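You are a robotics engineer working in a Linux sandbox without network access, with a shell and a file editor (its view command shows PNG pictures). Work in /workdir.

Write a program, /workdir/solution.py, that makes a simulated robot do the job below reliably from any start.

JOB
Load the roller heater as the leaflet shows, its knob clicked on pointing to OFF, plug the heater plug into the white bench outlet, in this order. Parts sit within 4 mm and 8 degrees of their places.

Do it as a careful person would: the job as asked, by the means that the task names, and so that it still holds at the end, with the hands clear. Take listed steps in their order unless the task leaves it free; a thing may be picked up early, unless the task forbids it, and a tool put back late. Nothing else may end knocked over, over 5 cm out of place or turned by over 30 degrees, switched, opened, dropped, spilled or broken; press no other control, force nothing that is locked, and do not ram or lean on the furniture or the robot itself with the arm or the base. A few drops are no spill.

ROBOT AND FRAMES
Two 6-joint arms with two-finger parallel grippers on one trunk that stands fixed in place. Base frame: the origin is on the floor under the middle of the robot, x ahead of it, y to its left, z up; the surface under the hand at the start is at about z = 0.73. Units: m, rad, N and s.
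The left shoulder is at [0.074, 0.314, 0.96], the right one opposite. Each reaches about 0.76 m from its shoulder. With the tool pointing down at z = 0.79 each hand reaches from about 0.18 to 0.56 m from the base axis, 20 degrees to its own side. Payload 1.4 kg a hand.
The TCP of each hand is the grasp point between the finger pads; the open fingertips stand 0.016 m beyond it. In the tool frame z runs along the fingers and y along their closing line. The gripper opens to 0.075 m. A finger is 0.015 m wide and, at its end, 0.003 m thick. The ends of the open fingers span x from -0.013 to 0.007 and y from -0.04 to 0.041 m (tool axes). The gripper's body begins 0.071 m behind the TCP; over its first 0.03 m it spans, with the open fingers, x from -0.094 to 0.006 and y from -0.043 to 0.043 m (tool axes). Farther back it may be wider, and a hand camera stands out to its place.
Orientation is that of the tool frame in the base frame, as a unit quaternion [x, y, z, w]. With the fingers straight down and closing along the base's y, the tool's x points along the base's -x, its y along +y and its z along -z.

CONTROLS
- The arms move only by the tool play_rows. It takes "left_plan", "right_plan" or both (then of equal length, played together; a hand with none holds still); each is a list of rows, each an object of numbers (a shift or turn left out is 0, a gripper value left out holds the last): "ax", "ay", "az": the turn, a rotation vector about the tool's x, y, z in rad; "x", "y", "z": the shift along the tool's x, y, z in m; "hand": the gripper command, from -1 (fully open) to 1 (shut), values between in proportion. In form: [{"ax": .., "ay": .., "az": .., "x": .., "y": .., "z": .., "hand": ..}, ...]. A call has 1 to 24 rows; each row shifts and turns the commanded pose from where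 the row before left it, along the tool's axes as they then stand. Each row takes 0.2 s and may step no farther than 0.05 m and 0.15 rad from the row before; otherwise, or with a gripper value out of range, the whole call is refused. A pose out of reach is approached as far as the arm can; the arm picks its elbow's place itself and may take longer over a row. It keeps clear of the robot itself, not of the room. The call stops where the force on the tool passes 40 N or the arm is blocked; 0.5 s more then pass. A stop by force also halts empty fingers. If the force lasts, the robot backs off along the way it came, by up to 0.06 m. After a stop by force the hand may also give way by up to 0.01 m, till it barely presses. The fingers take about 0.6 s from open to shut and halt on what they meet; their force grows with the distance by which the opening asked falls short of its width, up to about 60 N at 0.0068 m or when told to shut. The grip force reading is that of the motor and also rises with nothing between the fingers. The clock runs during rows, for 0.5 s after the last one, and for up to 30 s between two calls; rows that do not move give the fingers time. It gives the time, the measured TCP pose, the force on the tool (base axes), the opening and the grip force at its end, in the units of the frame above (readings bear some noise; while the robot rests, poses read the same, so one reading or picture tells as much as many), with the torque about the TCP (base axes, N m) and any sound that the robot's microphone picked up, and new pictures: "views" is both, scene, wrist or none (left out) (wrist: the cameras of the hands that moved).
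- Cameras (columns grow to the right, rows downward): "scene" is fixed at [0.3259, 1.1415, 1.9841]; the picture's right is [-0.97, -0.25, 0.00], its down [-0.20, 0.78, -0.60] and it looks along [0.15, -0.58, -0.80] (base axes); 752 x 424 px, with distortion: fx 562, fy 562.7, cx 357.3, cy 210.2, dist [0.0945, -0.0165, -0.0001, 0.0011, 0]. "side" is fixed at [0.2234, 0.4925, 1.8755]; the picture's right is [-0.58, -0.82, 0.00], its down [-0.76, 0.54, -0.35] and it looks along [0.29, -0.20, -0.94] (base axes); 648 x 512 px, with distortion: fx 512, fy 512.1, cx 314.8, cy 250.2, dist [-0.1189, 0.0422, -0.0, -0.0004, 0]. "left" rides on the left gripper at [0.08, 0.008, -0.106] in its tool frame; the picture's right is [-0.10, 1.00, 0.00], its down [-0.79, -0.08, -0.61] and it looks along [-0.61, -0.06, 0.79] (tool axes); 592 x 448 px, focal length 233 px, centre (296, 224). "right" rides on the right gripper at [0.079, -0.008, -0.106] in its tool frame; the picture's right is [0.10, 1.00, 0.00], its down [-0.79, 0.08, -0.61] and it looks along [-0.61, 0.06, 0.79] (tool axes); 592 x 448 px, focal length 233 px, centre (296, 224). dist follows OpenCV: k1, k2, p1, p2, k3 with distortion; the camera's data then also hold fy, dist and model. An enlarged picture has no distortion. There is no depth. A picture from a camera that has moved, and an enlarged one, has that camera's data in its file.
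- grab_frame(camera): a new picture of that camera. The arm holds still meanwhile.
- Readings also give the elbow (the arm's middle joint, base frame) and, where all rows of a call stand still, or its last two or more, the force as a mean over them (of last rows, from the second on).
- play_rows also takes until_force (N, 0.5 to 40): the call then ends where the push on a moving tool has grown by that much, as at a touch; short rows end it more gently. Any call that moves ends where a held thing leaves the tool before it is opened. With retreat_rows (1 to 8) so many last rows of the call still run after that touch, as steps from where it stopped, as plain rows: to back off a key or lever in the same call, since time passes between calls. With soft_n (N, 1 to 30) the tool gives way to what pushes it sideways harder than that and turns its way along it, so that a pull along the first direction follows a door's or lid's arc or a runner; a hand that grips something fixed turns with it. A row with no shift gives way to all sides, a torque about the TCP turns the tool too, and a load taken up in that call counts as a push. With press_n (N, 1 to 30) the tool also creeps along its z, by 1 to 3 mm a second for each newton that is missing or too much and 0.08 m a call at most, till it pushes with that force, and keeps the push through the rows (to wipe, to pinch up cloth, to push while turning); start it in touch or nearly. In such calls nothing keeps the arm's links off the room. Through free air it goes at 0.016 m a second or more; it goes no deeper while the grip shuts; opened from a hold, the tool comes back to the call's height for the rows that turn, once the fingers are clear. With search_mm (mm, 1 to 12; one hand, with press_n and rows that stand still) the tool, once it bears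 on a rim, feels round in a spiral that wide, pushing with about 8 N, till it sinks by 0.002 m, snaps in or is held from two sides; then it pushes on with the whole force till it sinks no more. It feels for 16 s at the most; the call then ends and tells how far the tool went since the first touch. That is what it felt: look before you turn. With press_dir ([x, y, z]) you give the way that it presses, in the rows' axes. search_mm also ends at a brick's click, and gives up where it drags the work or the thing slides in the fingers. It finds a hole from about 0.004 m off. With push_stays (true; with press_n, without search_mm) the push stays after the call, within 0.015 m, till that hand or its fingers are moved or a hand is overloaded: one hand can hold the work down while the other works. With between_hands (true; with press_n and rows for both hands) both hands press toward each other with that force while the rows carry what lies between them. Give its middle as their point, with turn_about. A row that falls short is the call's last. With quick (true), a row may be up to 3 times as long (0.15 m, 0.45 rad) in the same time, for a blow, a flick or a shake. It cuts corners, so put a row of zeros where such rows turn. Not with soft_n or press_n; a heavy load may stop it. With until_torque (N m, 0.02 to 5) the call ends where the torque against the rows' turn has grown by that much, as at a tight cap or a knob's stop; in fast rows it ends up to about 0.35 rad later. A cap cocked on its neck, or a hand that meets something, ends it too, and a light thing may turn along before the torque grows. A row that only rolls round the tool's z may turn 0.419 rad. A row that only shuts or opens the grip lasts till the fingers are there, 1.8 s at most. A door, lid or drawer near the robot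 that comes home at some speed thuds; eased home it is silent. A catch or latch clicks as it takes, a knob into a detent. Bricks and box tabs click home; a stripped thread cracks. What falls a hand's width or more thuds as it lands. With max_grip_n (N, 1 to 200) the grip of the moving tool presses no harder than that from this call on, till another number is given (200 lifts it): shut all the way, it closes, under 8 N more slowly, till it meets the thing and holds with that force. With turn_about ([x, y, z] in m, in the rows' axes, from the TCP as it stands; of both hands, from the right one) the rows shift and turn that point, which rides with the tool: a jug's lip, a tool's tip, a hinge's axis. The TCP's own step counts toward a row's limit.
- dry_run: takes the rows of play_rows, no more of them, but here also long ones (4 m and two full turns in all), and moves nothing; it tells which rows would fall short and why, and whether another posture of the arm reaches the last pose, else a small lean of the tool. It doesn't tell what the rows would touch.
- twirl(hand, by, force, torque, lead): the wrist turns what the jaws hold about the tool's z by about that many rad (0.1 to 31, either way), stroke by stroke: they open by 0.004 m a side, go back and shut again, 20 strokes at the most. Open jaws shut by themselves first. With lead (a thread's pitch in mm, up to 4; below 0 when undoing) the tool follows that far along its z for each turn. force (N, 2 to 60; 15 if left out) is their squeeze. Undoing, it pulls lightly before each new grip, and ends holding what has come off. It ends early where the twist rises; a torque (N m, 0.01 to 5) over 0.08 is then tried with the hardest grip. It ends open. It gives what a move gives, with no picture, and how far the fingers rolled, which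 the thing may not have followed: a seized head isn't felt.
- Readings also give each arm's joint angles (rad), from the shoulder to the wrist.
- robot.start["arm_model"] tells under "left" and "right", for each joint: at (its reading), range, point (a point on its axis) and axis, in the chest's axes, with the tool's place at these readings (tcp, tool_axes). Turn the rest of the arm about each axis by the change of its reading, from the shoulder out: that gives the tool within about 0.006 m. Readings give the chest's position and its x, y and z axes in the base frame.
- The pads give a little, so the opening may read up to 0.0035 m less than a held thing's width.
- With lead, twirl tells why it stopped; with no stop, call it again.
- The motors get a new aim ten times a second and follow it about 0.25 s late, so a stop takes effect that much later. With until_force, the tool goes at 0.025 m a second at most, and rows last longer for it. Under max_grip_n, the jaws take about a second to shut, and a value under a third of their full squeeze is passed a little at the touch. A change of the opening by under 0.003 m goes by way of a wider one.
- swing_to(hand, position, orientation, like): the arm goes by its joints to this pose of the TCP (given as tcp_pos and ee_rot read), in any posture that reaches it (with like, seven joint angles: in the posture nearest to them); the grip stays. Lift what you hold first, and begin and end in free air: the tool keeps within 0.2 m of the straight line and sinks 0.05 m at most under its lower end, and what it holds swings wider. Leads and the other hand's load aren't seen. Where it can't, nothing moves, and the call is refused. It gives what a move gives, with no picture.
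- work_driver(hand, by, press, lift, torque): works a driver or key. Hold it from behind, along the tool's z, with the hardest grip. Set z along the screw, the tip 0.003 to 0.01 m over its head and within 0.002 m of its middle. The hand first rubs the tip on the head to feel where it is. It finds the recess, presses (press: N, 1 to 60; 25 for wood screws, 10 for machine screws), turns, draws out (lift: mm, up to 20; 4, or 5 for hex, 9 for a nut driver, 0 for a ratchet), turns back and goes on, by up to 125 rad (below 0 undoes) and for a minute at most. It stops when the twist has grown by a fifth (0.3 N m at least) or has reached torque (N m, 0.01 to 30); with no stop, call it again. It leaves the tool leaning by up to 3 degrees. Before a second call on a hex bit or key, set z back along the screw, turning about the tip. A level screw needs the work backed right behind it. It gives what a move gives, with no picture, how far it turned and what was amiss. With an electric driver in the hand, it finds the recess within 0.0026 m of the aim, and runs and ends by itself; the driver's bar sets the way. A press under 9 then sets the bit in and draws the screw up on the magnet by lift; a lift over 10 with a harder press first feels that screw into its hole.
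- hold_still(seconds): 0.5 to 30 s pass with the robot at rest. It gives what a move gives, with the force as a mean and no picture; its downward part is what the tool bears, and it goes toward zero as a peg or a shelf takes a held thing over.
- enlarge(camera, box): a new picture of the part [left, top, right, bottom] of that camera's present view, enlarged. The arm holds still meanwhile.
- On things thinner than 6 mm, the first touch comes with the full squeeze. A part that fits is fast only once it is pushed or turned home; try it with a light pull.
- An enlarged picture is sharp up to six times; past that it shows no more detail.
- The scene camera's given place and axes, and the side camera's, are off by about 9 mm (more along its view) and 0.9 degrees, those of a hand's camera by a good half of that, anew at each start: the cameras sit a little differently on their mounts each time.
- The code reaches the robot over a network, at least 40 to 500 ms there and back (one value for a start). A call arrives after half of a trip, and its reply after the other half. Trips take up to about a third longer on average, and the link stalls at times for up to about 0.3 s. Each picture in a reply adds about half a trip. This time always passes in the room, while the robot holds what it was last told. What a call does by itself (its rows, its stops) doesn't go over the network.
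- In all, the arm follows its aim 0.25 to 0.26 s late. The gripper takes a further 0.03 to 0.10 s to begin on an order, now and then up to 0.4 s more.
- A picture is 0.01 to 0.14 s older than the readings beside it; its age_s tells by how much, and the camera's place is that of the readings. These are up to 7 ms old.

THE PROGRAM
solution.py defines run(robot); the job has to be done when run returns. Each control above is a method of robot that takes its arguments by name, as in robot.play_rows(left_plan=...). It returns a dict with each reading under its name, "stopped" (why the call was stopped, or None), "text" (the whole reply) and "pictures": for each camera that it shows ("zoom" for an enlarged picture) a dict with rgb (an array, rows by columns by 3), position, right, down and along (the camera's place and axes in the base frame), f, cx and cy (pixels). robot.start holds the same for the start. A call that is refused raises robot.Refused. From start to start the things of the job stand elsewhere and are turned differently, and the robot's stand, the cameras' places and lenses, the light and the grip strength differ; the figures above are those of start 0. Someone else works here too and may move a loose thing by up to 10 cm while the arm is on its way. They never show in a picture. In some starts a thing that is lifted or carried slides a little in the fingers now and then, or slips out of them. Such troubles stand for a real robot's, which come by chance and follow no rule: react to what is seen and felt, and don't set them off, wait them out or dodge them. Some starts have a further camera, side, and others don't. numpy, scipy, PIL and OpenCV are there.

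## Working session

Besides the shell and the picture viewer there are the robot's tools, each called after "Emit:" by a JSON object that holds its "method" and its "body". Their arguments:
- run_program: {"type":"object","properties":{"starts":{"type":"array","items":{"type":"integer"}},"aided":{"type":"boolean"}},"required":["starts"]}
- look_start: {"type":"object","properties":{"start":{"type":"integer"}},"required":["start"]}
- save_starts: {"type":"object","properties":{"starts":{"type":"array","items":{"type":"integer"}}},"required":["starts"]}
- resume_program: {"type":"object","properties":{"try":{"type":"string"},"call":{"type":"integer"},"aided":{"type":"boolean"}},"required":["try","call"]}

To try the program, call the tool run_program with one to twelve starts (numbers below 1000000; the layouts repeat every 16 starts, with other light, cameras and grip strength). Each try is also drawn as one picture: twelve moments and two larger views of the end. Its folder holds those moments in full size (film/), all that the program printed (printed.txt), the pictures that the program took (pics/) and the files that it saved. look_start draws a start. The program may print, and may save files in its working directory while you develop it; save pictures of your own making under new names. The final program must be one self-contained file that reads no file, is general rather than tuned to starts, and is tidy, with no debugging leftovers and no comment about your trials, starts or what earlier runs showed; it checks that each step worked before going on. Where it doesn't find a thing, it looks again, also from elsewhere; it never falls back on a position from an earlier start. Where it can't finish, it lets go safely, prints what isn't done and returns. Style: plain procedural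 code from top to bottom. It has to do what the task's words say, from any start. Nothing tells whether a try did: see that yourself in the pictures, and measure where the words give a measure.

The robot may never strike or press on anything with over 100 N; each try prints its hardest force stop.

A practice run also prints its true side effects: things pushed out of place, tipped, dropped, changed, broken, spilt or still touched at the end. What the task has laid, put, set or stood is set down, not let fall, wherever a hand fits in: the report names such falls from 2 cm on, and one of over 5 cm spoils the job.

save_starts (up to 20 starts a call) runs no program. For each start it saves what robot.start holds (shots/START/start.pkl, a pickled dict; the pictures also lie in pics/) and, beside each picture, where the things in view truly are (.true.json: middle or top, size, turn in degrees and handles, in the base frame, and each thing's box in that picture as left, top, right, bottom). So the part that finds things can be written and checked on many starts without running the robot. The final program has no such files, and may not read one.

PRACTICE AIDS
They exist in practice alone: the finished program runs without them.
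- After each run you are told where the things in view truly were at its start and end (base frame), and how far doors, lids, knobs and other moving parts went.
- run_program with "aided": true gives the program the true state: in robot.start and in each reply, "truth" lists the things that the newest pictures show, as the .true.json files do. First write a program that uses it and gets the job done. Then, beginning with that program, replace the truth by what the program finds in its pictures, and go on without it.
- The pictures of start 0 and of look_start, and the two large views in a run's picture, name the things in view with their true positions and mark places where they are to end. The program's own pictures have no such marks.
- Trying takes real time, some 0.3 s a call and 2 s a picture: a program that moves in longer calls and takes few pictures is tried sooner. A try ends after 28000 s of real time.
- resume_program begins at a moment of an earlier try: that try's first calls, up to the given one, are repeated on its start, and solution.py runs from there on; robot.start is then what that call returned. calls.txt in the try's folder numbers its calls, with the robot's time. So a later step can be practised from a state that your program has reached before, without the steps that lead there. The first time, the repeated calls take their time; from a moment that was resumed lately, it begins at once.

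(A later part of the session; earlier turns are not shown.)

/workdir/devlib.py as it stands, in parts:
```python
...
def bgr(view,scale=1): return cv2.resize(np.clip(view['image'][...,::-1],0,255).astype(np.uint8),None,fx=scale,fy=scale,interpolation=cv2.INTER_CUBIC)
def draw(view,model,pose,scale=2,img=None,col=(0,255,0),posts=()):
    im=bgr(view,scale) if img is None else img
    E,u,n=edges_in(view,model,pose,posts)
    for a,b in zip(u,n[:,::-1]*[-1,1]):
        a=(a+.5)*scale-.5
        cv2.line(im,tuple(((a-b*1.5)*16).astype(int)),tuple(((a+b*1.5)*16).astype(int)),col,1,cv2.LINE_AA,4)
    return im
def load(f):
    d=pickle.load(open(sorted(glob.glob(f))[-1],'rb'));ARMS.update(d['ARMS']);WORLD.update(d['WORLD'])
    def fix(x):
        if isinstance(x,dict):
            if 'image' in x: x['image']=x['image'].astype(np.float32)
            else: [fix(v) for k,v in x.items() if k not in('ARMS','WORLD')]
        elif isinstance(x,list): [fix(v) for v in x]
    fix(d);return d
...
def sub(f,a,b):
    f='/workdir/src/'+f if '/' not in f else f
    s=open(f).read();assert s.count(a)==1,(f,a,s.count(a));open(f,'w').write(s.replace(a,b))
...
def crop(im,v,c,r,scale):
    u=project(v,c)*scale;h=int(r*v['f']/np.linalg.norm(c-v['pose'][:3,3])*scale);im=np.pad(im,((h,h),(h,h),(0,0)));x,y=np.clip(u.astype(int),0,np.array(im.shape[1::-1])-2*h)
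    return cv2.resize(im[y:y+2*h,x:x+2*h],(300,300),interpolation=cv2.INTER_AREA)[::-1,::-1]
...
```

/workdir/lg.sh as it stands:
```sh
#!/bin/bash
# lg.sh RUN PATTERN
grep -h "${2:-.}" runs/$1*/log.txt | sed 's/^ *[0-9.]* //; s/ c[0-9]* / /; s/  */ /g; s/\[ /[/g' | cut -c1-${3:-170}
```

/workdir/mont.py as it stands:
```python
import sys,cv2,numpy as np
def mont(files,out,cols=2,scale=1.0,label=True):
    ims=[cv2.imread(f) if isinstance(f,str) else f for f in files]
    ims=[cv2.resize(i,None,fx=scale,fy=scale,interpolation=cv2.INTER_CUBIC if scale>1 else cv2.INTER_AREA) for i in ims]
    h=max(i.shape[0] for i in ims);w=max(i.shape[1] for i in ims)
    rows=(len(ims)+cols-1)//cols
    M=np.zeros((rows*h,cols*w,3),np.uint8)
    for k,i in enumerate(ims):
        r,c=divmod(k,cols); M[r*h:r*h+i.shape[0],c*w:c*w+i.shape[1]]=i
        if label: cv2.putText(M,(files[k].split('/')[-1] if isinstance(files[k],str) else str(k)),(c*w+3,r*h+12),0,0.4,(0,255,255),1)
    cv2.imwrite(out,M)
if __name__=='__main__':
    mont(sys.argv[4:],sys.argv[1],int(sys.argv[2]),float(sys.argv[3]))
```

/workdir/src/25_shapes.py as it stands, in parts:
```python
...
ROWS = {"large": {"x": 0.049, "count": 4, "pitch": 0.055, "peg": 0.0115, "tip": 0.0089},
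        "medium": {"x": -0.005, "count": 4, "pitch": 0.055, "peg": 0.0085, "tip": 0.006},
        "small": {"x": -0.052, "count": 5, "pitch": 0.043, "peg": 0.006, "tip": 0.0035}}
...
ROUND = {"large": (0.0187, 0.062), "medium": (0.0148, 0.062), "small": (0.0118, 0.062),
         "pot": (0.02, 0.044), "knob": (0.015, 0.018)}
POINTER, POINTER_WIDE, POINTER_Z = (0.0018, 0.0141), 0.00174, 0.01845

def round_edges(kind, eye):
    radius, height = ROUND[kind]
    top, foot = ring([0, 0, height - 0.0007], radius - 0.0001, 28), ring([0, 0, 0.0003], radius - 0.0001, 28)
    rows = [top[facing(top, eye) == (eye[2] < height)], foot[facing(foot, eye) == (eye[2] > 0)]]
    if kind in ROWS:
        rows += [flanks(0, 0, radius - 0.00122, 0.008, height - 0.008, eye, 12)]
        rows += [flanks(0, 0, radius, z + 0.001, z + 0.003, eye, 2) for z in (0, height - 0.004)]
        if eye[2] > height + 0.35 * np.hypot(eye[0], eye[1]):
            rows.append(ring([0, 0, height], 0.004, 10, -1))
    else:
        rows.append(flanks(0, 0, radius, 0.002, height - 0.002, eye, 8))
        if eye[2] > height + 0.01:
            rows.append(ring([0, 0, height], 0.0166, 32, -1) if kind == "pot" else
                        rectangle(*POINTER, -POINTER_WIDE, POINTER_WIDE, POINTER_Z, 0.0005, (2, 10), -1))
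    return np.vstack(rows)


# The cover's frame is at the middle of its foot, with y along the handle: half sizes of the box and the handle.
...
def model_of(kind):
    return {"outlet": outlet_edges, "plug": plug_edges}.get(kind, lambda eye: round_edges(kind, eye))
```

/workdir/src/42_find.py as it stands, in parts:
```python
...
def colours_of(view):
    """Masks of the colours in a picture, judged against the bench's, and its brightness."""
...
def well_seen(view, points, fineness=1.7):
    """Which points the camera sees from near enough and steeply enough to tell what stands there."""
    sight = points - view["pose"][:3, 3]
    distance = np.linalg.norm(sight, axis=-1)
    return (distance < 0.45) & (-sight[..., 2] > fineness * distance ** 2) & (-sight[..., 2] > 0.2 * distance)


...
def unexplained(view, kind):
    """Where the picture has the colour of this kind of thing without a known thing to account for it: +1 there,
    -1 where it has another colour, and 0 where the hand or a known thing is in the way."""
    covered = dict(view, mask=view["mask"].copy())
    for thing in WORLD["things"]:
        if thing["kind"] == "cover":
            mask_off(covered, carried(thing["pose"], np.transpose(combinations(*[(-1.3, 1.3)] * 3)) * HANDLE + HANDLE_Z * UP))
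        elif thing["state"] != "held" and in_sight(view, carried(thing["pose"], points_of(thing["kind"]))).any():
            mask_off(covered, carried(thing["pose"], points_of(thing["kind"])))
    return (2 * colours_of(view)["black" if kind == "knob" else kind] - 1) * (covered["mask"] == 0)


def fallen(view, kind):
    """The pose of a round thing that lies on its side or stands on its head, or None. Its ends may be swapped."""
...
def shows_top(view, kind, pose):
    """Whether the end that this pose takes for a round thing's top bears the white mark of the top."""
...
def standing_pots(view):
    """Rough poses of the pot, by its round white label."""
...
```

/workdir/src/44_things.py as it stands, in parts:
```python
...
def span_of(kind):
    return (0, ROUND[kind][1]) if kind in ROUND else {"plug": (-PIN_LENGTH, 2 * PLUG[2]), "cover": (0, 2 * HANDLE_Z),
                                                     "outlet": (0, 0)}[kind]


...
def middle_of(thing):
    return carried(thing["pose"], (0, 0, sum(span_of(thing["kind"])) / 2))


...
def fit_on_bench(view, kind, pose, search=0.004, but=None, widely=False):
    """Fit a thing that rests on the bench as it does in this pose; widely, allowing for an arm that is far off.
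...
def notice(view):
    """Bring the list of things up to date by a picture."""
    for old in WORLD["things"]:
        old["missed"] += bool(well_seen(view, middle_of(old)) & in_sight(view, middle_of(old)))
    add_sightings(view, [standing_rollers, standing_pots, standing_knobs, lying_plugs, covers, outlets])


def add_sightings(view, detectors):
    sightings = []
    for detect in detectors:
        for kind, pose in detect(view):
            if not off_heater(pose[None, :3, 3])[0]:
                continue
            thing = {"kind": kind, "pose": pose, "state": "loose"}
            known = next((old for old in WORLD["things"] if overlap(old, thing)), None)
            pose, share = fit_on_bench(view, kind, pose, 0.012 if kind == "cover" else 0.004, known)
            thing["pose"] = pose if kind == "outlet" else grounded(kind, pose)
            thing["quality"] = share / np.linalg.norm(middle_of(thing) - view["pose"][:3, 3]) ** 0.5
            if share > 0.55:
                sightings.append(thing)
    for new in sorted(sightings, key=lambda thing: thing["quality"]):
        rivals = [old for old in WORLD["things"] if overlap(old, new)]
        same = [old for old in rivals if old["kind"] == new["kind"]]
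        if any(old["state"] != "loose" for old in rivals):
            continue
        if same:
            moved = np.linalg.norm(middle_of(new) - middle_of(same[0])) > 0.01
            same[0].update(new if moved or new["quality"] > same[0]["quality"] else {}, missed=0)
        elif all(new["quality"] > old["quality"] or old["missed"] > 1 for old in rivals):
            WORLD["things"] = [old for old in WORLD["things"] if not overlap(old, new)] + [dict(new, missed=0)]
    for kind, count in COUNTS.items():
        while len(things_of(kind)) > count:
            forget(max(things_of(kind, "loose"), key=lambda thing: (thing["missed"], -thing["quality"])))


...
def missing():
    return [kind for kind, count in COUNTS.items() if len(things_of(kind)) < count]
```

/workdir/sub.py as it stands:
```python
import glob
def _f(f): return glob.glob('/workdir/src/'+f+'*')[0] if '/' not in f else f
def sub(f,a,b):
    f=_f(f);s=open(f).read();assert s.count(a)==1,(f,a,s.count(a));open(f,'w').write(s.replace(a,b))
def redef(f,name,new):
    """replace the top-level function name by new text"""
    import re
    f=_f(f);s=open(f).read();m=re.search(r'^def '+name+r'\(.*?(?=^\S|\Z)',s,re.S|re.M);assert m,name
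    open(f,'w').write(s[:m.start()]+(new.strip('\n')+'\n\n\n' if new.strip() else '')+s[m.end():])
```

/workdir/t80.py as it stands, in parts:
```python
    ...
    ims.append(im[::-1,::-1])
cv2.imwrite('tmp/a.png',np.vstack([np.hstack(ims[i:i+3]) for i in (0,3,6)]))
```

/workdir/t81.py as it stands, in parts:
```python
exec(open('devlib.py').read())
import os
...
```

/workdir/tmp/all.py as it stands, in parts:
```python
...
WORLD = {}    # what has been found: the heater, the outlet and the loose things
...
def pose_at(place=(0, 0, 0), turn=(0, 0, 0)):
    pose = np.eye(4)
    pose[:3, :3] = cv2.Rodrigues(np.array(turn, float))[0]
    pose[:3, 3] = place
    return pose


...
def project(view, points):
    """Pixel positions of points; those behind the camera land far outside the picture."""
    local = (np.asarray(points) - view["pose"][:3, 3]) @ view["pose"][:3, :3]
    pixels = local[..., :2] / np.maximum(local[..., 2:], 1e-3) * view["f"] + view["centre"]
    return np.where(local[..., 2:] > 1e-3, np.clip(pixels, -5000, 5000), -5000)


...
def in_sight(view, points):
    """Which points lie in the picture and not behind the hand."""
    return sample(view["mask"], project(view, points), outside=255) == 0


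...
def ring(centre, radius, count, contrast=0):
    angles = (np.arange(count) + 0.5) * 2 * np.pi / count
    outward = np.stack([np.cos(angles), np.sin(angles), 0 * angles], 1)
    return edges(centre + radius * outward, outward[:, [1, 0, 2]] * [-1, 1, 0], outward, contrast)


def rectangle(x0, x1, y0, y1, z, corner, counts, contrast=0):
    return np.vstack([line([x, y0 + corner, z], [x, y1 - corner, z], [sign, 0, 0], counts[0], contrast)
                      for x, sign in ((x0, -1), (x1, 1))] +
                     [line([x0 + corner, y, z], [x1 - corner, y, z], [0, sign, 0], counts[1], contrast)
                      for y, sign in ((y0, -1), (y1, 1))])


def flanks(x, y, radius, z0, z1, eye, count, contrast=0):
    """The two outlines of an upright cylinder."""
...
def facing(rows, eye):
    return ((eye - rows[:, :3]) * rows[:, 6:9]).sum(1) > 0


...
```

Emit:
{"method": "run_program", "body": {"starts": [512,515,519,522]}}

```text
start 512: the program ran to its end; ended at 1187 s after 667 calls; force stops 0; side effects: none; picture: runs/044_start512/film.png
truly, at the start (base frame, m): large heated roller middle [0.477, 0.337, 0.761], turned -142.0 degrees; large heated roller middle [0.433, 0.075, 0.761], turned -24.0 degrees; large heated roller middle [0.508, 0.097, 0.761], turned -69.0 degrees; large heated roller middle [0.436, -0.225, 0.761], turned 172.0 degrees; medium heated roller middle [0.479, -0.094, 0.761], turned 158.0 degrees; medium heated roller middle [0.441, 0.292, 0.761], turned 103.0 degrees; medium heated roller middle [0.376, 0.279, 0.761], turned 64.0 degrees; medium heated roller middle [0.454, 0.406, 0.761], turned -67.0 degrees; small heated roller middle [0.417, 0.215, 0.761], turned -25.0 degrees; small heated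 roller middle [0.397, -0.074, 0.761], turned -104.0 degrees; small heated roller middle [0.34, 0.004, 0.761], turned -75.0 degrees; small heated roller middle [0.335, -0.125, 0.761], turned 124.0 degrees; small heated roller middle [0.365, 0.099, 0.761], turned 174.0 degrees; roller pin pot middle [0.486, 0.692, 0.752], turned 125.0 degrees; clear roller cover middle [0.648, 0.608, 0.779], turned -100.0 degrees; heat knob middle [0.381, 0.443, 0.739], turned 22.0 degrees
truly, at the end (base frame, m): large heated roller middle [0.629, 0.228, 0.803], turned -158.0 degrees; large heated roller middle [0.638, 0.282, 0.803], turned -17.0 degrees; large heated roller middle [0.658, 0.39, 0.803], turned 170.0 degrees; large heated roller middle [0.648, 0.336, 0.803], turned -152.0 degrees; medium heated roller middle [0.605, 0.4, 0.803], turned -165.0 degrees; medium heated roller middle [0.586, 0.291, 0.803], turned 89.0 degrees; medium heated roller middle [0.576, 0.237, 0.803], turned 61.0 degrees; medium heated roller middle [0.595, 0.346, 0.803], turned -91.0 degrees; small heated roller middle [0.529, 0.242, 0.803], turned -16.0 degrees; small heated roller middle [0.552, 0.37, 0.803], turned -68.0 degrees; small heated roller middle [0.544, 0.328, 0.803], turned -41.0 degrees; small heated roller middle [0.56, 0.412, 0.803], turned 170.0 degrees; small heated roller middle [0.537, 0.285, 0.803], turned -179.0 degrees; roller pin pot middle [0.613, 0.161, 0.774], turned 101.0 degrees; clear roller cover middle [0.595, 0.317, 0.815], turned -100.0 degrees; heat knob middle [0.524, 0.177, 0.775], turned -101.0 degrees
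The heater is loaded and plugged in.

start 515: the program ran to its end; ended at 1109 s after 572 calls; force stops 0; side effects: none; picture: runs/044_start515/film.png
truly, at the start (base frame, m): large heated roller middle [0.35, 0.126, 0.761], turned -117.0 degrees; large heated roller middle [0.405, 0.067, 0.761], turned 56.0 degrees; large heated roller middle [0.37, 0.195, 0.761], turned 131.0 degrees; large heated roller middle [0.287, -0.008, 0.761], turned 176.0 degrees; medium heated roller middle [0.395, -0.063, 0.761], turned 141.0 degrees; medium heated roller middle [0.379, 0.439, 0.761], turned 35.0 degrees; medium heated roller middle [0.324, -0.092, 0.761], turned -119.0 degrees; medium heated roller middle [0.469, 0.021, 0.761], turned -147.0 degrees; small heated roller middle [0.476, -0.219, 0.761], turned 164.0 degrees; small heated roller middle [0.335, 0.039, 0.761], turned 67.0 degrees; small heated roller middle [0.344, 0.261, 0.761], turned 77.0 degrees; small heated roller middle [0.264, 0.054, 0.761], turned -21.0 degrees; small heated roller middle [0.428, -0.007, 0.761], turned -108.0 degrees; roller pin pot middle [0.423, 0.714, 0.752], turned -158.0 degrees; clear roller cover middle [0.576, 0.754, 0.779], turned 135.0 degrees; heat knob middle [0.523, 0.553, 0.739], turned -62.0 degrees
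truly, at the end (base frame, m): large heated roller middle [0.603, 0.318, 0.803], turned -38.0 degrees; large heated roller middle [0.613, 0.371, 0.803], turned 135.0 degrees; large heated roller middle [0.593, 0.264, 0.803], turned 160.0 degrees; large heated roller middle [0.623, 0.425, 0.803], turned -76.0 degrees; medium heated roller middle [0.56, 0.381, 0.803], turned 173.0 degrees; medium heated roller middle [0.54, 0.273, 0.803], turned 14.0 degrees; medium heated roller middle [0.57, 0.435, 0.803], turned -70.0 degrees; medium heated roller middle [0.55, 0.327, 0.803], turned -158.0 degrees; small heated roller middle [0.524, 0.447, 0.803], turned -173.0 degrees; small heated roller middle [0.501, 0.32, 0.803], turned 96.0 degrees; small heated roller middle [0.493, 0.277, 0.803], turned 107.0 degrees; small heated roller middle [0.509, 0.363, 0.803], turned 37.0 degrees; small heated roller middle [0.517, 0.405, 0.803], turned -79.0 degrees; roller pin pot middle [0.578, 0.196, 0.774], turned 173.0 degrees; clear roller cover middle [0.56, 0.352, 0.815], turned 80.0 degrees; heat knob middle [0.488, 0.213, 0.775], turned -100.0 degrees
The heater is loaded and plugged in.

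start 519: the program ran to its end; ended at 1271 s after 697 calls; force stops 0; side effects: none; picture: runs/044_start519/film.png
truly, at the start (base frame, m): large heated roller middle [0.378, 0.239, 0.761], turned 96.0 degrees; large heated roller middle [0.397, 0.166, 0.761], turned 124.0 degrees; large heated roller middle [0.518, 0.016, 0.761], turned 27.0 degrees; large heated roller middle [0.502, -0.215, 0.761], turned 153.0 degrees; medium heated roller middle [0.378, 0.073, 0.761], turned -1.0 degrees; medium heated roller middle [0.432, 0.043, 0.761], turned -63.0 degrees; medium heated roller middle [0.419, -0.099, 0.761], turned 129.0 degrees; medium heated roller middle [0.441, 0.42, 0.761], turned -33.0 degrees; small heated roller middle [0.423, -0.186, 0.761], turned 52.0 degrees; small heated roller middle [0.484, -0.087, 0.761], turned 170.0 degrees; small heated roller middle [0.465, -0.008, 0.761], turned -65.0 degrees; small heated roller middle [0.424, -0.033, 0.761], turned 118.0 degrees; small heated roller middle [0.384, -0.262, 0.761], turned -89.0 degrees; roller pin pot middle [0.574, 0.446, 0.752], turned -94.0 degrees; clear roller cover middle [0.651, 0.64, 0.779], turned -83.0 degrees; heat knob middle [0.484, 0.378, 0.739], turned -112.0 degrees
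truly, at the end (base frame, m): large heated roller middle [0.628, 0.157, 0.803], turned 95.0 degrees; large heated roller middle [0.638, 0.211, 0.803], turned 112.0 degrees; large heated roller middle [0.648, 0.265, 0.803], turned 6.0 degrees; large heated roller middle [0.659, 0.319, 0.803], turned 162.0 degrees; medium heated roller middle [0.585, 0.221, 0.803], turned 26.0 degrees; medium heated roller middle [0.595, 0.275, 0.803], turned -34.0 degrees; medium heated roller middle [0.605, 0.329, 0.803], turned -21.0 degrees; medium heated roller middle [0.576, 0.166, 0.803], turned -65.0 degrees; small heated roller middle [0.552, 0.299, 0.803], turned 101.0 degrees; small heated roller middle [0.544, 0.256, 0.803], turned -171.0 degrees; small heated roller middle [0.528, 0.172, 0.803], turned -78.0 degrees; small heated roller middle [0.537, 0.214, 0.803], turned 146.0 degrees; small heated roller middle [0.56, 0.341, 0.803], turned -28.0 degrees; roller pin pot middle [0.613, 0.09, 0.774], turned -80.0 degrees; clear roller cover middle [0.595, 0.247, 0.815], turned -100.0 degrees; heat knob middle [0.524, 0.107, 0.775], turned -99.0 degrees
The heater is loaded and plugged in.

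start 522: the program ran to its end; ended at 1506 s after 980 calls; force stops 0; side effects: none; picture: runs/044_start522/film.png
truly, at the start (base frame, m): large heated roller middle [0.361, -0.018, 0.761], turned -80.0 degrees; large heated roller middle [0.679, -0.143, 0.761], turned -29.0 degrees; large heated roller middle [0.513, 0.138, 0.761], turned -86.0 degrees; large heated roller middle [0.29, -0.078, 0.761], turned 144.0 degrees; medium heated roller middle [0.365, -0.157, 0.761], turned 72.0 degrees; medium heated roller middle [0.739, 0.278, 0.761], turned 134.0 degrees; medium heated roller middle [0.404, 0.309, 0.761], turned 17.0 degrees; medium heated roller middle [0.413, 0.233, 0.761], turned -7.0 degrees; small heated roller middle [0.461, 0.075, 0.761], turned 6.0 degrees; small heated roller middle [0.292, 0.066, 0.761], turned -112.0 degrees; small heated roller middle [0.488, -0.088, 0.761], turned -100.0 degrees; small heated roller middle [0.456, -0.017, 0.761], turned -102.0 degrees; small heated roller middle [0.466, 0.172, 0.761], turned -158.0 degrees; roller pin pot middle [0.391, 0.478, 0.752], turned -118.0 degrees; clear roller cover middle [0.585, 0.77, 0.779], turned -98.0 degrees; heat knob middle [0.416, 0.409, 0.739], turned -53.0 degrees
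truly, at the end (base frame, m): large heated roller middle [0.638, 0.353, 0.803], turned -30.0 degrees; large heated roller middle [0.658, 0.461, 0.803], turned 26.0 degrees; large heated roller middle [0.629, 0.299, 0.803], turned -66.0 degrees; large heated roller middle [0.648, 0.407, 0.803], turned -162.0 degrees; medium heated roller middle [0.415, 0.298, 0.761], turned -141.0 degrees; medium heated roller middle [0.596, 0.416, 0.803], turned 143.0 degrees; medium heated roller middle [0.576, 0.308, 0.803], turned 17.0 degrees; medium heated roller middle [0.585, 0.362, 0.803], turned -8.0 degrees; small heated roller middle [0.461, 0.075, 0.761], turned 6.0 degrees; small heated roller middle [0.292, 0.066, 0.761], turned -112.0 degrees; small heated roller middle [0.488, -0.088, 0.761], turned -100.0 degrees; small heated roller middle [0.456, -0.017, 0.761], turned -102.0 degrees; small heated roller middle [0.466, 0.172, 0.761], turned -158.0 degrees; roller pin pot middle [0.391, 0.478, 0.752], turned -118.0 degrees; clear roller cover middle [0.585, 0.77, 0.779], turned -98.0 degrees; heat knob middle [0.416, 0.409, 0.739], turned -53.0 degrees
Not in place: medium roller, small roller, small roller, small roller, small roller, small roller, knob, pot, cover, plug
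```

```bash
cd /workdir; for s in 512 515 519; do echo == $s; ./lg.sh 044_start$s "TUMBLE\|fallen\|examine\|search\|lost\|astray\|relay" 150; done; echo == 522;  ./lg.sh 044_start522 "TUMBLE\|fallen\|examine\|search\|lost\|astray\|relay\|load_part" 150 | head -90
```

```text
== 512
#87 search ['pot'] left (0.38, 0.08) 25
#91 search ['pot'] left (0.79, 0.08) 25
#94 search ['pot'] left (0.8, 0.33) 25
#97 search ['pot'] left (0.34, 0.33) 25
#100 search ['pot'] left (0.46, 0.45) 25
#103 fallen pot 1 []
#103 search ['pot'] left (0.46, 0.66) 25
#106 fallen pot 57 []
#106 search ['pot'] left (0.68, 0.7) 25
#109 search ['pot'] right (0.42, -0.22) 25
#113 search ['pot'] right (0.7, -0.22) 25
#116 search ['pot'] right (0.66, -0.02) 25
#119 search ['pot'] right (0.33, 0.02) 25
#122 search ['pot'] left (0.38, 0.08) -25
#127 search ['pot'] left (0.79, 0.08) -25
#130 search ['pot'] left (0.8, 0.33) -25
#133 search ['pot'] left (0.34, 0.33) -25
#136 search ['pot'] left (0.46, 0.45) -25
#187 lost left large 0.0001 [0.54 0.08 0.86]
#187 search ['large'] left [0.54 0.08] 0
#212 text: TUMBLE large 2 -inf None
#212 search ['large'] left [0.71 0.21] 0
#215 fallen large 20 []
#215 search ['large'] left [0.71 0.21] 40
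#218 search ['large'] left [0.71 0.21] -40
#221 fallen large 14 []
#221 search ['large'] left (0.38, 0.08) 25
#224 fallen large 155 [0.82, 0.7, 0.63, 0.39, 0.75, 0.48, 0.45, 0.44, 0.4, 0.39, 0.27, 0.27]
#227 examine large left 0.8667 [2.3 -1.82 -0.51] False
#227 relay -2.4532 right (array([0.43, 0.05, 0.73]), array([-0., 0., 1.]))
#334 text: TUMBLE medium 2 -0.4677 right
#334 search ['medium'] right [0.49 -0.12] 0
#453 text: TUMBLE small 2 -0.2262 right
#453 search ['small'] right [0.34 -0.14] 0
#480 text: TUMBLE knob 2 -1.6927 left
#480 search ['knob'] left [0.41 0.43] 0
#506 text: TUMBLE pot 2 -0.0548 left
#525 text: TUMBLED pot True [0.44 0.25 0.75] [-0.23 -0.97 0. ]
#525 text: TUMBLE pot 3 0.471 left
#543 text: TUMBLED pot True [0.46 0.35 0.77] [0. -0. -1.]
#543 search ['pot'] left [0.46 0.35] 0
#546 fallen pot 120 [0.61, 0.37, 0.34, 0.18, 0.38, 0.36, 0.28, 0.32, 0.29, 0.34, 0.29, 0.25]
#549 examine pot left 0.9773 [1.79 -1.74 -2.37] False
#549 relay -1.7566 left (array([0.46, 0.31, 0.75]), array([-0.23, -0.97, 0. ]))
#592 relay -5.6678 left (array([0.54, 0.55, 0.73]), array([-0., 0., 1.]))
== 515
#150 text: TUMBLE large 2 0.1812 left
#150 search ['large'] left [0.28 -0.01] 0
#250 text: TUMBLE medium 2 0.4334 right
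#250 search ['medium'] right [0.31 -0.1 ] 0
#364 text: TUMBLE small 2 -0.5005 left
#382 text: TUMBLED small True [0.42 0.33 0.74] [-0.55 0.83 0. ]
#382 search ['small'] left [0.4 0.36] 0
#386 fallen small 97 [0.65, 0.65, 0.6, 0.57, 0.55, 0.57, 0.45, 0.43, 0.32, 0.35, 0.27, 0.19]
#389 examine small left 0.9286 [0.84 0.62 -0.39] True
#389 relay -2.5505 left (array([0.41, 0.3 , 0.73]), array([0., -0., 1.]))
#412 text: TUMBLE knob 2 -inf None
#412 search ['knob'] left [0.53 0.55] 0
#435 text: TUMBLE pot 2 -0.5973 left
#454 text: TUMBLED pot True [0.4 0.16 0.75] [-0.2 -0.98 -0. ]
#454 search ['pot'] left [0.39 0.13] 0
#457 fallen pot 101 [0.34, 0.26, 0.93, 0.72, 0.43, 0.24, 0.93, 0.36, 0.91, 0.91, 0.21, 0.2]
#462 examine pot right 0.9474 [-0.12 2.79 -2.86] True
#484 relay -3.0406 left (array([0.5 , 0.73, 0.73]), array([0., -0., 1.]))
== 519
#85 search ['small'] left (0.38, 0.08) 25
#89 search ['small'] left (0.79, 0.08) 25
#92 search ['small'] left (0.8, 0.33) 25
#95 search ['small'] left (0.34, 0.33) 25
#98 search ['small'] left (0.46, 0.45) 25
#101 search ['small'] left (0.46, 0.66) 25
#104 search ['small'] left (0.68, 0.7) 25
#107 search ['small'] right (0.42, -0.22) 25
#111 fallen small 40 []
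#111 search ['small'] right (0.7, -0.22) 25
#114 search ['small'] right (0.66, -0.02) 25
#117 fallen small 3 []
#117 search ['small'] right (0.33, 0.02) 25
#120 fallen small 22 []
#120 search ['small'] left (0.38, 0.08) -25
#125 fallen small 32 []
#125 search ['small'] left (0.79, 0.08) -25
#128 search ['small'] left (0.8, 0.33) -25
#131 search ['small'] left (0.34, 0.33) -25
#134 fallen small 1 []
#134 search ['small'] left (0.46, 0.45) -25
#137 fallen small 1 []
#137 search ['small'] left (0.46, 0.66) -25
#140 search ['small'] left (0.68, 0.7) -25
#143 search ['small'] right (0.42, -0.22) -25
#216 text: TUMBLE large 2 0.0383 right
#216 search ['large'] right [0.49 -0.23] 0
#314 text: TUMBLE medium 2 0.4957 right
#331 text: TUMBLED medium True [0.38 -0.09 0.74] [-0.55 0.83 -0. ]
#331 search ['medium'] right [0.37 -0.07] 0
#334 fallen medium 134 [0.9, 0.88, 0.93, 0.88, 0.45, 0.43, 0.27, 0.47, 0.32, 0.38, 0.25, 0.32]
#339 examine medium left 0.9429 [-0.45 -2.22 0.56] True
#339 relay -1.4331 left (array([0.44, 0.29, 0.73]), array([0., 0., 1.]))
#466 text: TUMBLE small 2 -0.2954 left
#485 text: TUMBLED small True [0.49 0.42 0.74] [-0.55 0.83 -0. ]
#485 search ['small'] left [0.47 0.44] 0
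#489 fallen small 97 [0.67, 0.67, 0.58, 0.58, 0.53, 0.45, 0.52, 0.5, 0.28, 0.35, 0.23, 0.21]
#492 examine small left 0.9714 [-0.48 0.5 0.94] True
#492 relay -2.3115 left (array([0.44, 0.29, 0.73]), array([0., 0., 1.]))
#517 text: TUMBLE knob 2 -inf None
#517 search ['knob'] left [0.49 0.37] 0
#543 text: TUMBLE pot 2 0.7356 left
#559 text: TUMBLED pot True [0.42 0.21 0.75] [0.2 0.98 -0. ]
#559 text: TUMBLE pot 3 0.3957 left
#576 text: TUMBLED pot True [0.41 0.17 0.77] [-0. -0. -1.]
#576 search ['pot'] left [0.41 0.17] 0
#579 fallen pot 119 [1.0, 0.43, 0.3, 0.34, 0.34, 0.21, 0.39, 0.21, 0.36, 0.36, 0.17, 0.3]
#582 examine pot left 0.7955 [0.6 -1.88 -2.56] False
#582 relay -1.5895 left (array([0.43, 0.27, 0.75]), array([0.2 , 0.98, -0. ]))
#619 relay -3.4324 left (array([0.53, 0.61, 0.73]), array([0., 0., 1.]))
== 522
#85 relay -2.4052 left (array([0.44, 0.36, 0.73]), array([-0., -0., 1.]))
#105 load_part large -0.8307
#129 load_part large -1.6519
#151 load_part large -1.7558
#175 text: TUMBLE large 2 -1.2446 right
#195 text: TUMBLED large True [0.42 0.16 0.75] [-0.99 0.17 -0. ]
#195 search ['large'] left [0.39 0.17] 0
#200 fallen large 156 [0.93, 0.93, 0.42, 0.37, 0.7, 0.63, 0.77, 0.58, 0.45, 0.37, 0.28, 0.35]
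#205 examine large right 0.8571 [-0.85 1.15 -0.47] True
#205 load_part large -inf
#205 relay -1.9139 left (array([0.42, 0.12, 0.73]), array([-0., -0., 1.]))
#224 load_part large -1.9139
#247 load_part medium -0.9983
#269 load_part medium -1.0724
#291 load_part medium -1.0972
#311 text: TUMBLE medium 2 0.128 left
#329 text: TUMBLED medium True [0.41 0.28 0.74] [-0.17 -0.99 -0. ]
#329 text: TUMBLE medium 3 0.2327 left
#347 text: TUMBLED medium True [0.46 0.46 0.79] [0. 0. -1.]
#347 search ['medium'] left [0.46 0.46] 0
#350 load_part medium -1.2078
#399 load_part medium -1.2259
#444 load_part medium -1.2259
#497 load_part medium -1.2259
#497 relay -1.2259 left (array([0.41, 0.31, 0.73]), array([-0., -0., 1.]))
#511 load_part medium -1.2259
#559 load_part medium -1.2259
#608 load_part medium -1.2259
#661 load_part medium -1.2259
#661 relay -1.2259 left (array([0.41, 0.31, 0.73]), array([-0., -0., 1.]))
#677 load_part medium -1.2259
#729 load_part medium -1.2259
#756 load_part medium -1.2259
#806 load_part medium -1.2259
#806 relay -1.2259 left (array([0.41, 0.31, 0.73]), array([-0., -0., 1.]))
#821 load_part medium -1.2259
#869 load_part medium -1.2259
#916 load_part medium -1.2259
#965 load_part medium -1.2259
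#965 relay -1.2259 left (array([0.41, 0.31, 0.73]), array([-0., -0., 1.]))
```

```bash
cd /workdir && ls runs/044_start522/d035*; cat > t82.py <<'E'
exec(open('devlib.py').read())
ims=[]
for f in ('044_start522/d0350_search','044_start522/d035[2-6]_hover','044_start512/d0106_search','044_start512/d0103_search','044_start519/d0111_search','044_start519/d0120_search'):
    d=load(f'runs/{f}.pkl');v=d['view']
    im=bgr(v)
    for t in WORLD['things']:
        u=project(v,middle_of(t)+[0,0,span_of(t['kind'])[1]/2]).astype(int);cv2.circle(im,tuple(u.tolist()),9,(0,255,255),1)
    ims.append(im[::-1,::-1])
cv2.imwrite('tmp/a.png',np.vstack([np.hstack(ims[i:i+3]) for i in (0,3)]))
E
python t82.py
```

```text
runs/044_start522/d0350_search.pkl
runs/044_start522/d0353_hover.pkl
```

View /workdir/tmp/a.png

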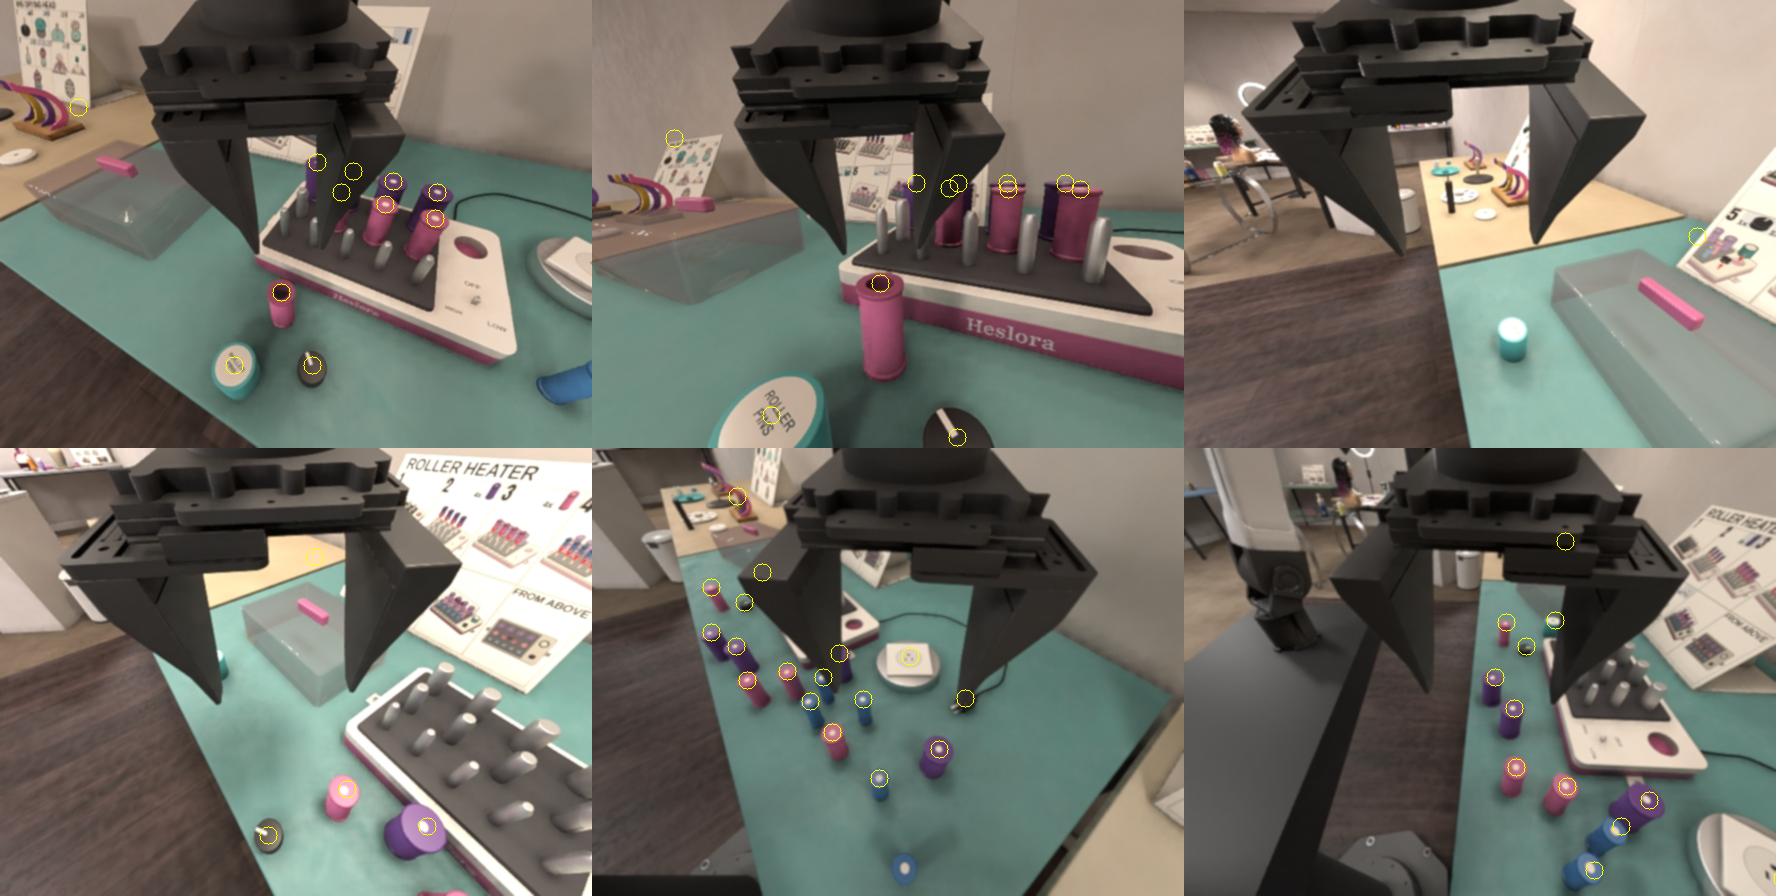

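```bash
cd /workdir && cat > t83.py <<'E'
exec(open('devlib.py').read())
for f,det in (('044_start522/d0350_search',standing_rollers),('044_start512/d0106_search',standing_pots),('044_start519/d0111_search',standing_rollers)):
    d=load(f'runs/{f}.pkl');v=d['view'];v.pop('colours',None)
    print(f)
    for kind,pose in det(v):
        p,s=fit_on_bench(v,kind,pose)
        print(kind,pose[:2,3],p[:3,3],round(s,2),shows_top(v,kind,p))
d=load('runs/044_start512/d0106_search.pkl');v=d['view']
p,s=fit_on_bench(v,'pot',pose_at((.486,.692,.73)));print(p[:3,3],s)
ims=[crop(draw(v,model_of('pot'),p,6),v,p[:3,3]+[0,0,.02],.05,6)]
d=load('runs/044_start512/d*_survey.pkl')
for v in d['views']:
    c=np.array([.486,.692,.774])
    if in_sight(v,c) and well_seen(v,c):
        p,s=fit_on_bench(v,'pot',pose_at((.486,.692,.73)));print(p[:3,3],s,[x[1][:2,3] for x in standing_pots(v)]);ims.append(crop(draw(v,model_of('pot'),p,6),v,p[:3,3]+[0,0,.02],.05,6))
d=load('runs/044_start519/d*_survey.pkl')
for v in d['views']:
    c=np.array([.384,-.262,.792])
    if in_sight(v,c) and well_seen(v,c):
        p,s=fit_on_bench(v,'small',pose_at((.384,-.262,.73)));print(p[:3,3],s);ims.append(crop(draw(v,model_of('small'),p,6),v,p[:3,3]+[0,0,.02],.05,6))
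cv2.imwrite('tmp/a.png',np.hstack(ims))
E
python t83.py; ls runs/*/d*_survey.pkl | wc -l; nproc
```

```text
044_start522/d0350_search
medium [0.472 0.457] [0.473 0.457 0.73 ] 0.41 False
medium [0.63  0.375] [0.618 0.378 0.73 ] 0.14 False
medium [0.626 0.351] [0.638 0.348 0.73 ] 0.09 False
medium [0.452 0.455] [0.462 0.462 0.731] 0.76 False
medium [0.57  0.371] [0.558 0.374 0.73 ] 0.23 False
medium [0.608 0.315] [0.597 0.319 0.73 ] 0.07 False
medium [0.61  0.377] [0.598 0.38  0.73 ] 0.13 False
medium [0.556 0.311] [0.568 0.307 0.73 ] 0.37 False
small [0.444 0.225] [0.438 0.237 0.73 ] 0.07 False
medium [0.604 0.285] [0.605 0.285 0.73 ] 0.23 False
044_start512/d0106_search
pot [0.526 0.67 ] [0.527 0.671 0.73 ] 0.45 True
044_start519/d0111_search
large [ 0.49  -0.226] [ 0.49  -0.227  0.73 ] 0.96 True
small [ 0.372 -0.27 ] [ 0.371 -0.27   0.73 ] 0.56 True
medium [ 0.41 -0.11] [ 0.41  -0.109  0.73 ] 0.97 True
small [ 0.412 -0.196] [ 0.413 -0.196  0.73 ] 0.83 True
small [ 0.418 -0.044] [ 0.417 -0.043  0.73 ] 0.82 True
small [ 0.474 -0.1  ] [ 0.475 -0.099  0.73 ] 0.97 True
medium [0.424 0.022] [0.426 0.033 0.73 ] 0.97 True
large [ 0.52 -0.02] [ 0.521 -0.02   0.73 ] 0.35 True
[0.486 0.692 0.73 ] 0.013157894736842105
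[0.486 0.692 0.73 ] 0.02631578947368421 [array([0.528, 0.671])]
[ 0.383 -0.263  0.73 ] 0.1
41
2
```

View /workdir/tmp/a.png

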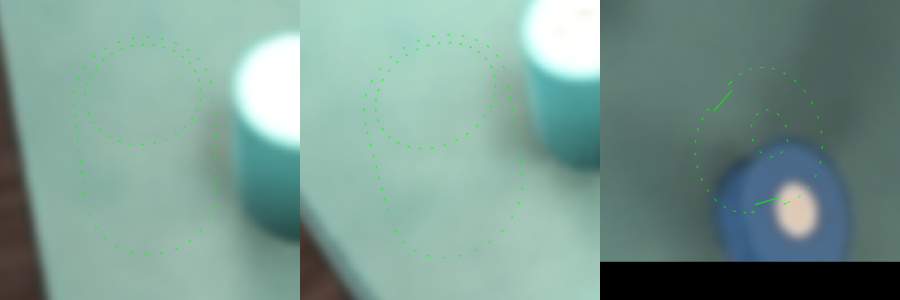

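```bash
cd /workdir && cat > e2.py <<'E'
from sub import *
redef('25','round_edges','''
def round_edges(kind, eye):
    radius, height = ROUND[kind]
    top, foot = ring([0, 0, height - 0.0007], radius - 0.0001, 28), ring([0, 0, 0.0003], radius - 0.0001, 28)
    rows = [top[facing(top, eye) == (eye[2] < height)], foot[facing(foot, eye) == (eye[2] > 0)]]
    aside = np.hypot(eye[0], eye[1])
    if aside > 1.5 * radius and kind in ROWS:
        rows += [flanks(0, 0, radius - 0.00122, 0.008, height - 0.008, eye, 12)]
        rows += [flanks(0, 0, radius, z + 0.001, z + 0.003, eye, 2) for z in (0, height - 0.004)]
    elif aside > 1.5 * radius:
        rows.append(flanks(0, 0, radius, 0.002, height - 0.002, eye, 12 if kind == "pot" else 8))
    if eye[2] > height + (0.35 * aside if kind in ROWS else 0.01):
        rows.append(ring([0, 0, height], 0.004, 10, -1) if kind in ROWS else
                    ring([0, 0, height], 0.0166, 18, -1) if kind == "pot" else
                    rectangle(*POINTER, -POINTER_WIDE, POINTER_WIDE, POINTER_Z, 0.0005, (2, 10), -1))
    return np.vstack(rows)
''')
sub('44','''            if share > 0.55:
''','''            if share > 0.55 and (kind not in ROWS or shows_top(view, kind, pose)):
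''')
sub('42','''    """Where the picture has the colour of this kind of thing without a known thing to account for it: +1 there,
    -1 where it has another colour, and 0 where the hand or a known thing is in the way."""''','''    """+1 where the picture has the colour of this kind of thing and -1 where it has another.

    It is 0 where the picture tells nothing: behind the hand, on known things and on what may be a white mark.
    """''')
sub('42','''    return (2 * colours_of(view)["black" if kind == "knob" else kind] - 1) * (covered["mask"] == 0)''','''    colours = colours_of(view)
    return (2 * colours["black" if kind == "knob" else kind] + colours["white"] - 1) * (covered["mask"] == 0)''')
E
python e2.py; cat > t84.py <<'E'
exec(open('devlib.py').read())
VERB=False
# how many survey views detect each thing
for f in sorted(glob.glob('runs/0[34]*/d*_survey.pkl')):
    d=load(f);WORLD['things']=[]
    for v in d['views']: v.pop('colours',None);notice(v)
    all_=list(WORLD['things']);cnt=[0]*len(all_);miss=missing()
    for v in d['views']:
        WORLD['things']=[dict(t,quality=0.0) for t in all_];mine=list(WORLD['things']);notice(v)
        for i,t in enumerate(mine): cnt[i]+=t['quality']>0
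    print(f[5:17],miss,[(t['kind'],np.round(t['pose'][:2,3],2).tolist(),int(c)) for t,c in zip(all_,cnt) if c<2],flush=True)
E
timeout 560 python t84.py
```

```text
040_start402 [] [('knob', [0.47, 0.45], 1), ('small', [0.3, -0.13], 1), ('small', [0.35, -0.18], 1), ('plug', [0.57, -0.17], 1), ('small', [0.41, -0.28], 1), ('large', [0.46, -0.19], 1)]
040_start412 [] [('large', [0.38, -0.22], 1), ('small', [0.55, -0.21], 1)]
040_start414 ['medium'] [('medium', [0.78, 0.13], 1), ('small', [0.39, -0.21], 1), ('medium', [0.38, -0.29], 1), ('large', [0.48, -0.18], 1)]
040_start416 [] [('pot', [0.53, 0.67], 1), ('medium', [0.4, 0.26], 1), ('large', [0.43, -0.25], 1)]
040_start425 [] [('small', [0.32, -0.12], 1), ('plug', [0.55, -0.16], 1), ('large', [0.38, -0.2], 1), ('large', [0.55, -0.24], 1)]
040_start426 [] [('knob', [0.42, 0.42], 1), ('large', [0.3, -0.07], 1), ('plug', [0.56, -0.02], 1)]
040_start429 ['small'] [('knob', [0.38, 0.76], 1), ('medium', [0.25, -0.02], 1), ('large', [0.4, -0.22], 1)]
040_start431 [] [('large', [0.3, -0.11], 1), ('large', [0.43, -0.13], 1), ('large', [0.41, -0.21], 1)]
043_start522 [] [('knob', [0.42, 0.42], 1), ('large', [0.3, -0.07], 1)]
044_start512 ['pot'] [('knob', [0.41, 0.42], 1), ('large', [0.43, -0.24], 1)]
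044_start515 [] [('pot', [0.43, 0.71], 1), ('small', [0.47, -0.23], 1)]
044_start519 ['small'] [('medium', [0.45, 0.41], 1), ('small', [0.41, -0.2], 1), ('large', [0.49, -0.23], 1)]
044_start522 [] [('knob', [0.42, 0.42], 1), ('large', [0.3, -0.07], 1)]
```

```bash
cd /workdir && cat > t85.py <<'E'
exec(open('devlib.py').read())
for r,kind,det in (('044_start512','pot',standing_pots),('044_start519','small',standing_rollers)):
    for f in sorted(glob.glob(f'runs/{r}/d*_search.pkl'))[:19]:
        d=load(f);v=d['view'];v.pop('colours',None)
        if kind not in missing(): break
        p=fallen(v,kind)
        notice(v);print(f,missing(),None if p is None else (p[:3,3],p[:3,2]),[(q[:2,3],round(fit_on_bench(v,k,q)[1],2)) for k,q in det(v) if k=='pot'])
d=load('runs/044_start512/d0106_search.pkl');v=d['view']
p,s=fit_on_bench(v,'pot',pose_at((.526,.67,.73)));print(p[:3,3],s)
cv2.imwrite('tmp/a.png',cv2.resize(crop(draw(v,model_of('pot'),p,8),v,p[:3,3]+[0,0,.02],.04,8),None,fx=2,fy=2))
E
python t85.py
```

```text
runs/044_start512/d0091_search.pkl ['pot'] None []
runs/044_start512/d0094_search.pkl ['pot'] None []
runs/044_start512/d0097_search.pkl ['pot'] None []
runs/044_start512/d0100_search.pkl ['pot'] None []
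fallen pot 1 []
runs/044_start512/d0103_search.pkl ['pot'] None []
fallen pot 56 []
runs/044_start512/d0106_search.pkl ['pot'] None [(array([0.526, 0.67 ]), 0.44)]
runs/044_start512/d0109_search.pkl ['pot'] None []
runs/044_start512/d0113_search.pkl ['pot'] None []
runs/044_start512/d0116_search.pkl ['pot'] None []
runs/044_start512/d0119_search.pkl ['pot'] None []
runs/044_start512/d0122_search.pkl ['pot'] None []
runs/044_start512/d0127_search.pkl ['pot'] None []
runs/044_start512/d0130_search.pkl ['pot'] None []
runs/044_start512/d0133_search.pkl ['pot'] None []
runs/044_start512/d0136_search.pkl ['pot'] None []
runs/044_start519/d0089_search.pkl ['small'] None []
runs/044_start519/d0092_search.pkl ['small'] None []
runs/044_start519/d0095_search.pkl ['small'] None []
runs/044_start519/d0098_search.pkl ['small'] None []
runs/044_start519/d0101_search.pkl ['small'] None []
runs/044_start519/d0104_search.pkl ['small'] None []
runs/044_start519/d0107_search.pkl ['small'] None []
fallen small 41 [0.22, 0.42]
runs/044_start519/d0111_search.pkl [] None []
runs/044_start519/d0114_search.pkl ['small'] None []
fallen small 3 []
runs/044_start519/d0117_search.pkl ['small'] None []
fallen small 22 []
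runs/044_start519/d0120_search.pkl ['small'] None []
fallen small 32 []
runs/044_start519/d0125_search.pkl ['small'] None []
runs/044_start519/d0128_search.pkl ['small'] None []
runs/044_start519/d0131_search.pkl ['small'] None []
fallen small 1 []
runs/044_start519/d0134_search.pkl ['small'] None []
fallen small 1 []
runs/044_start519/d0137_search.pkl ['small'] None []
runs/044_start519/d0140_search.pkl ['small'] None []
runs/044_start519/d0143_search.pkl ['small'] None []
[0.527 0.671 0.73 ] 0.44285714285714284
```

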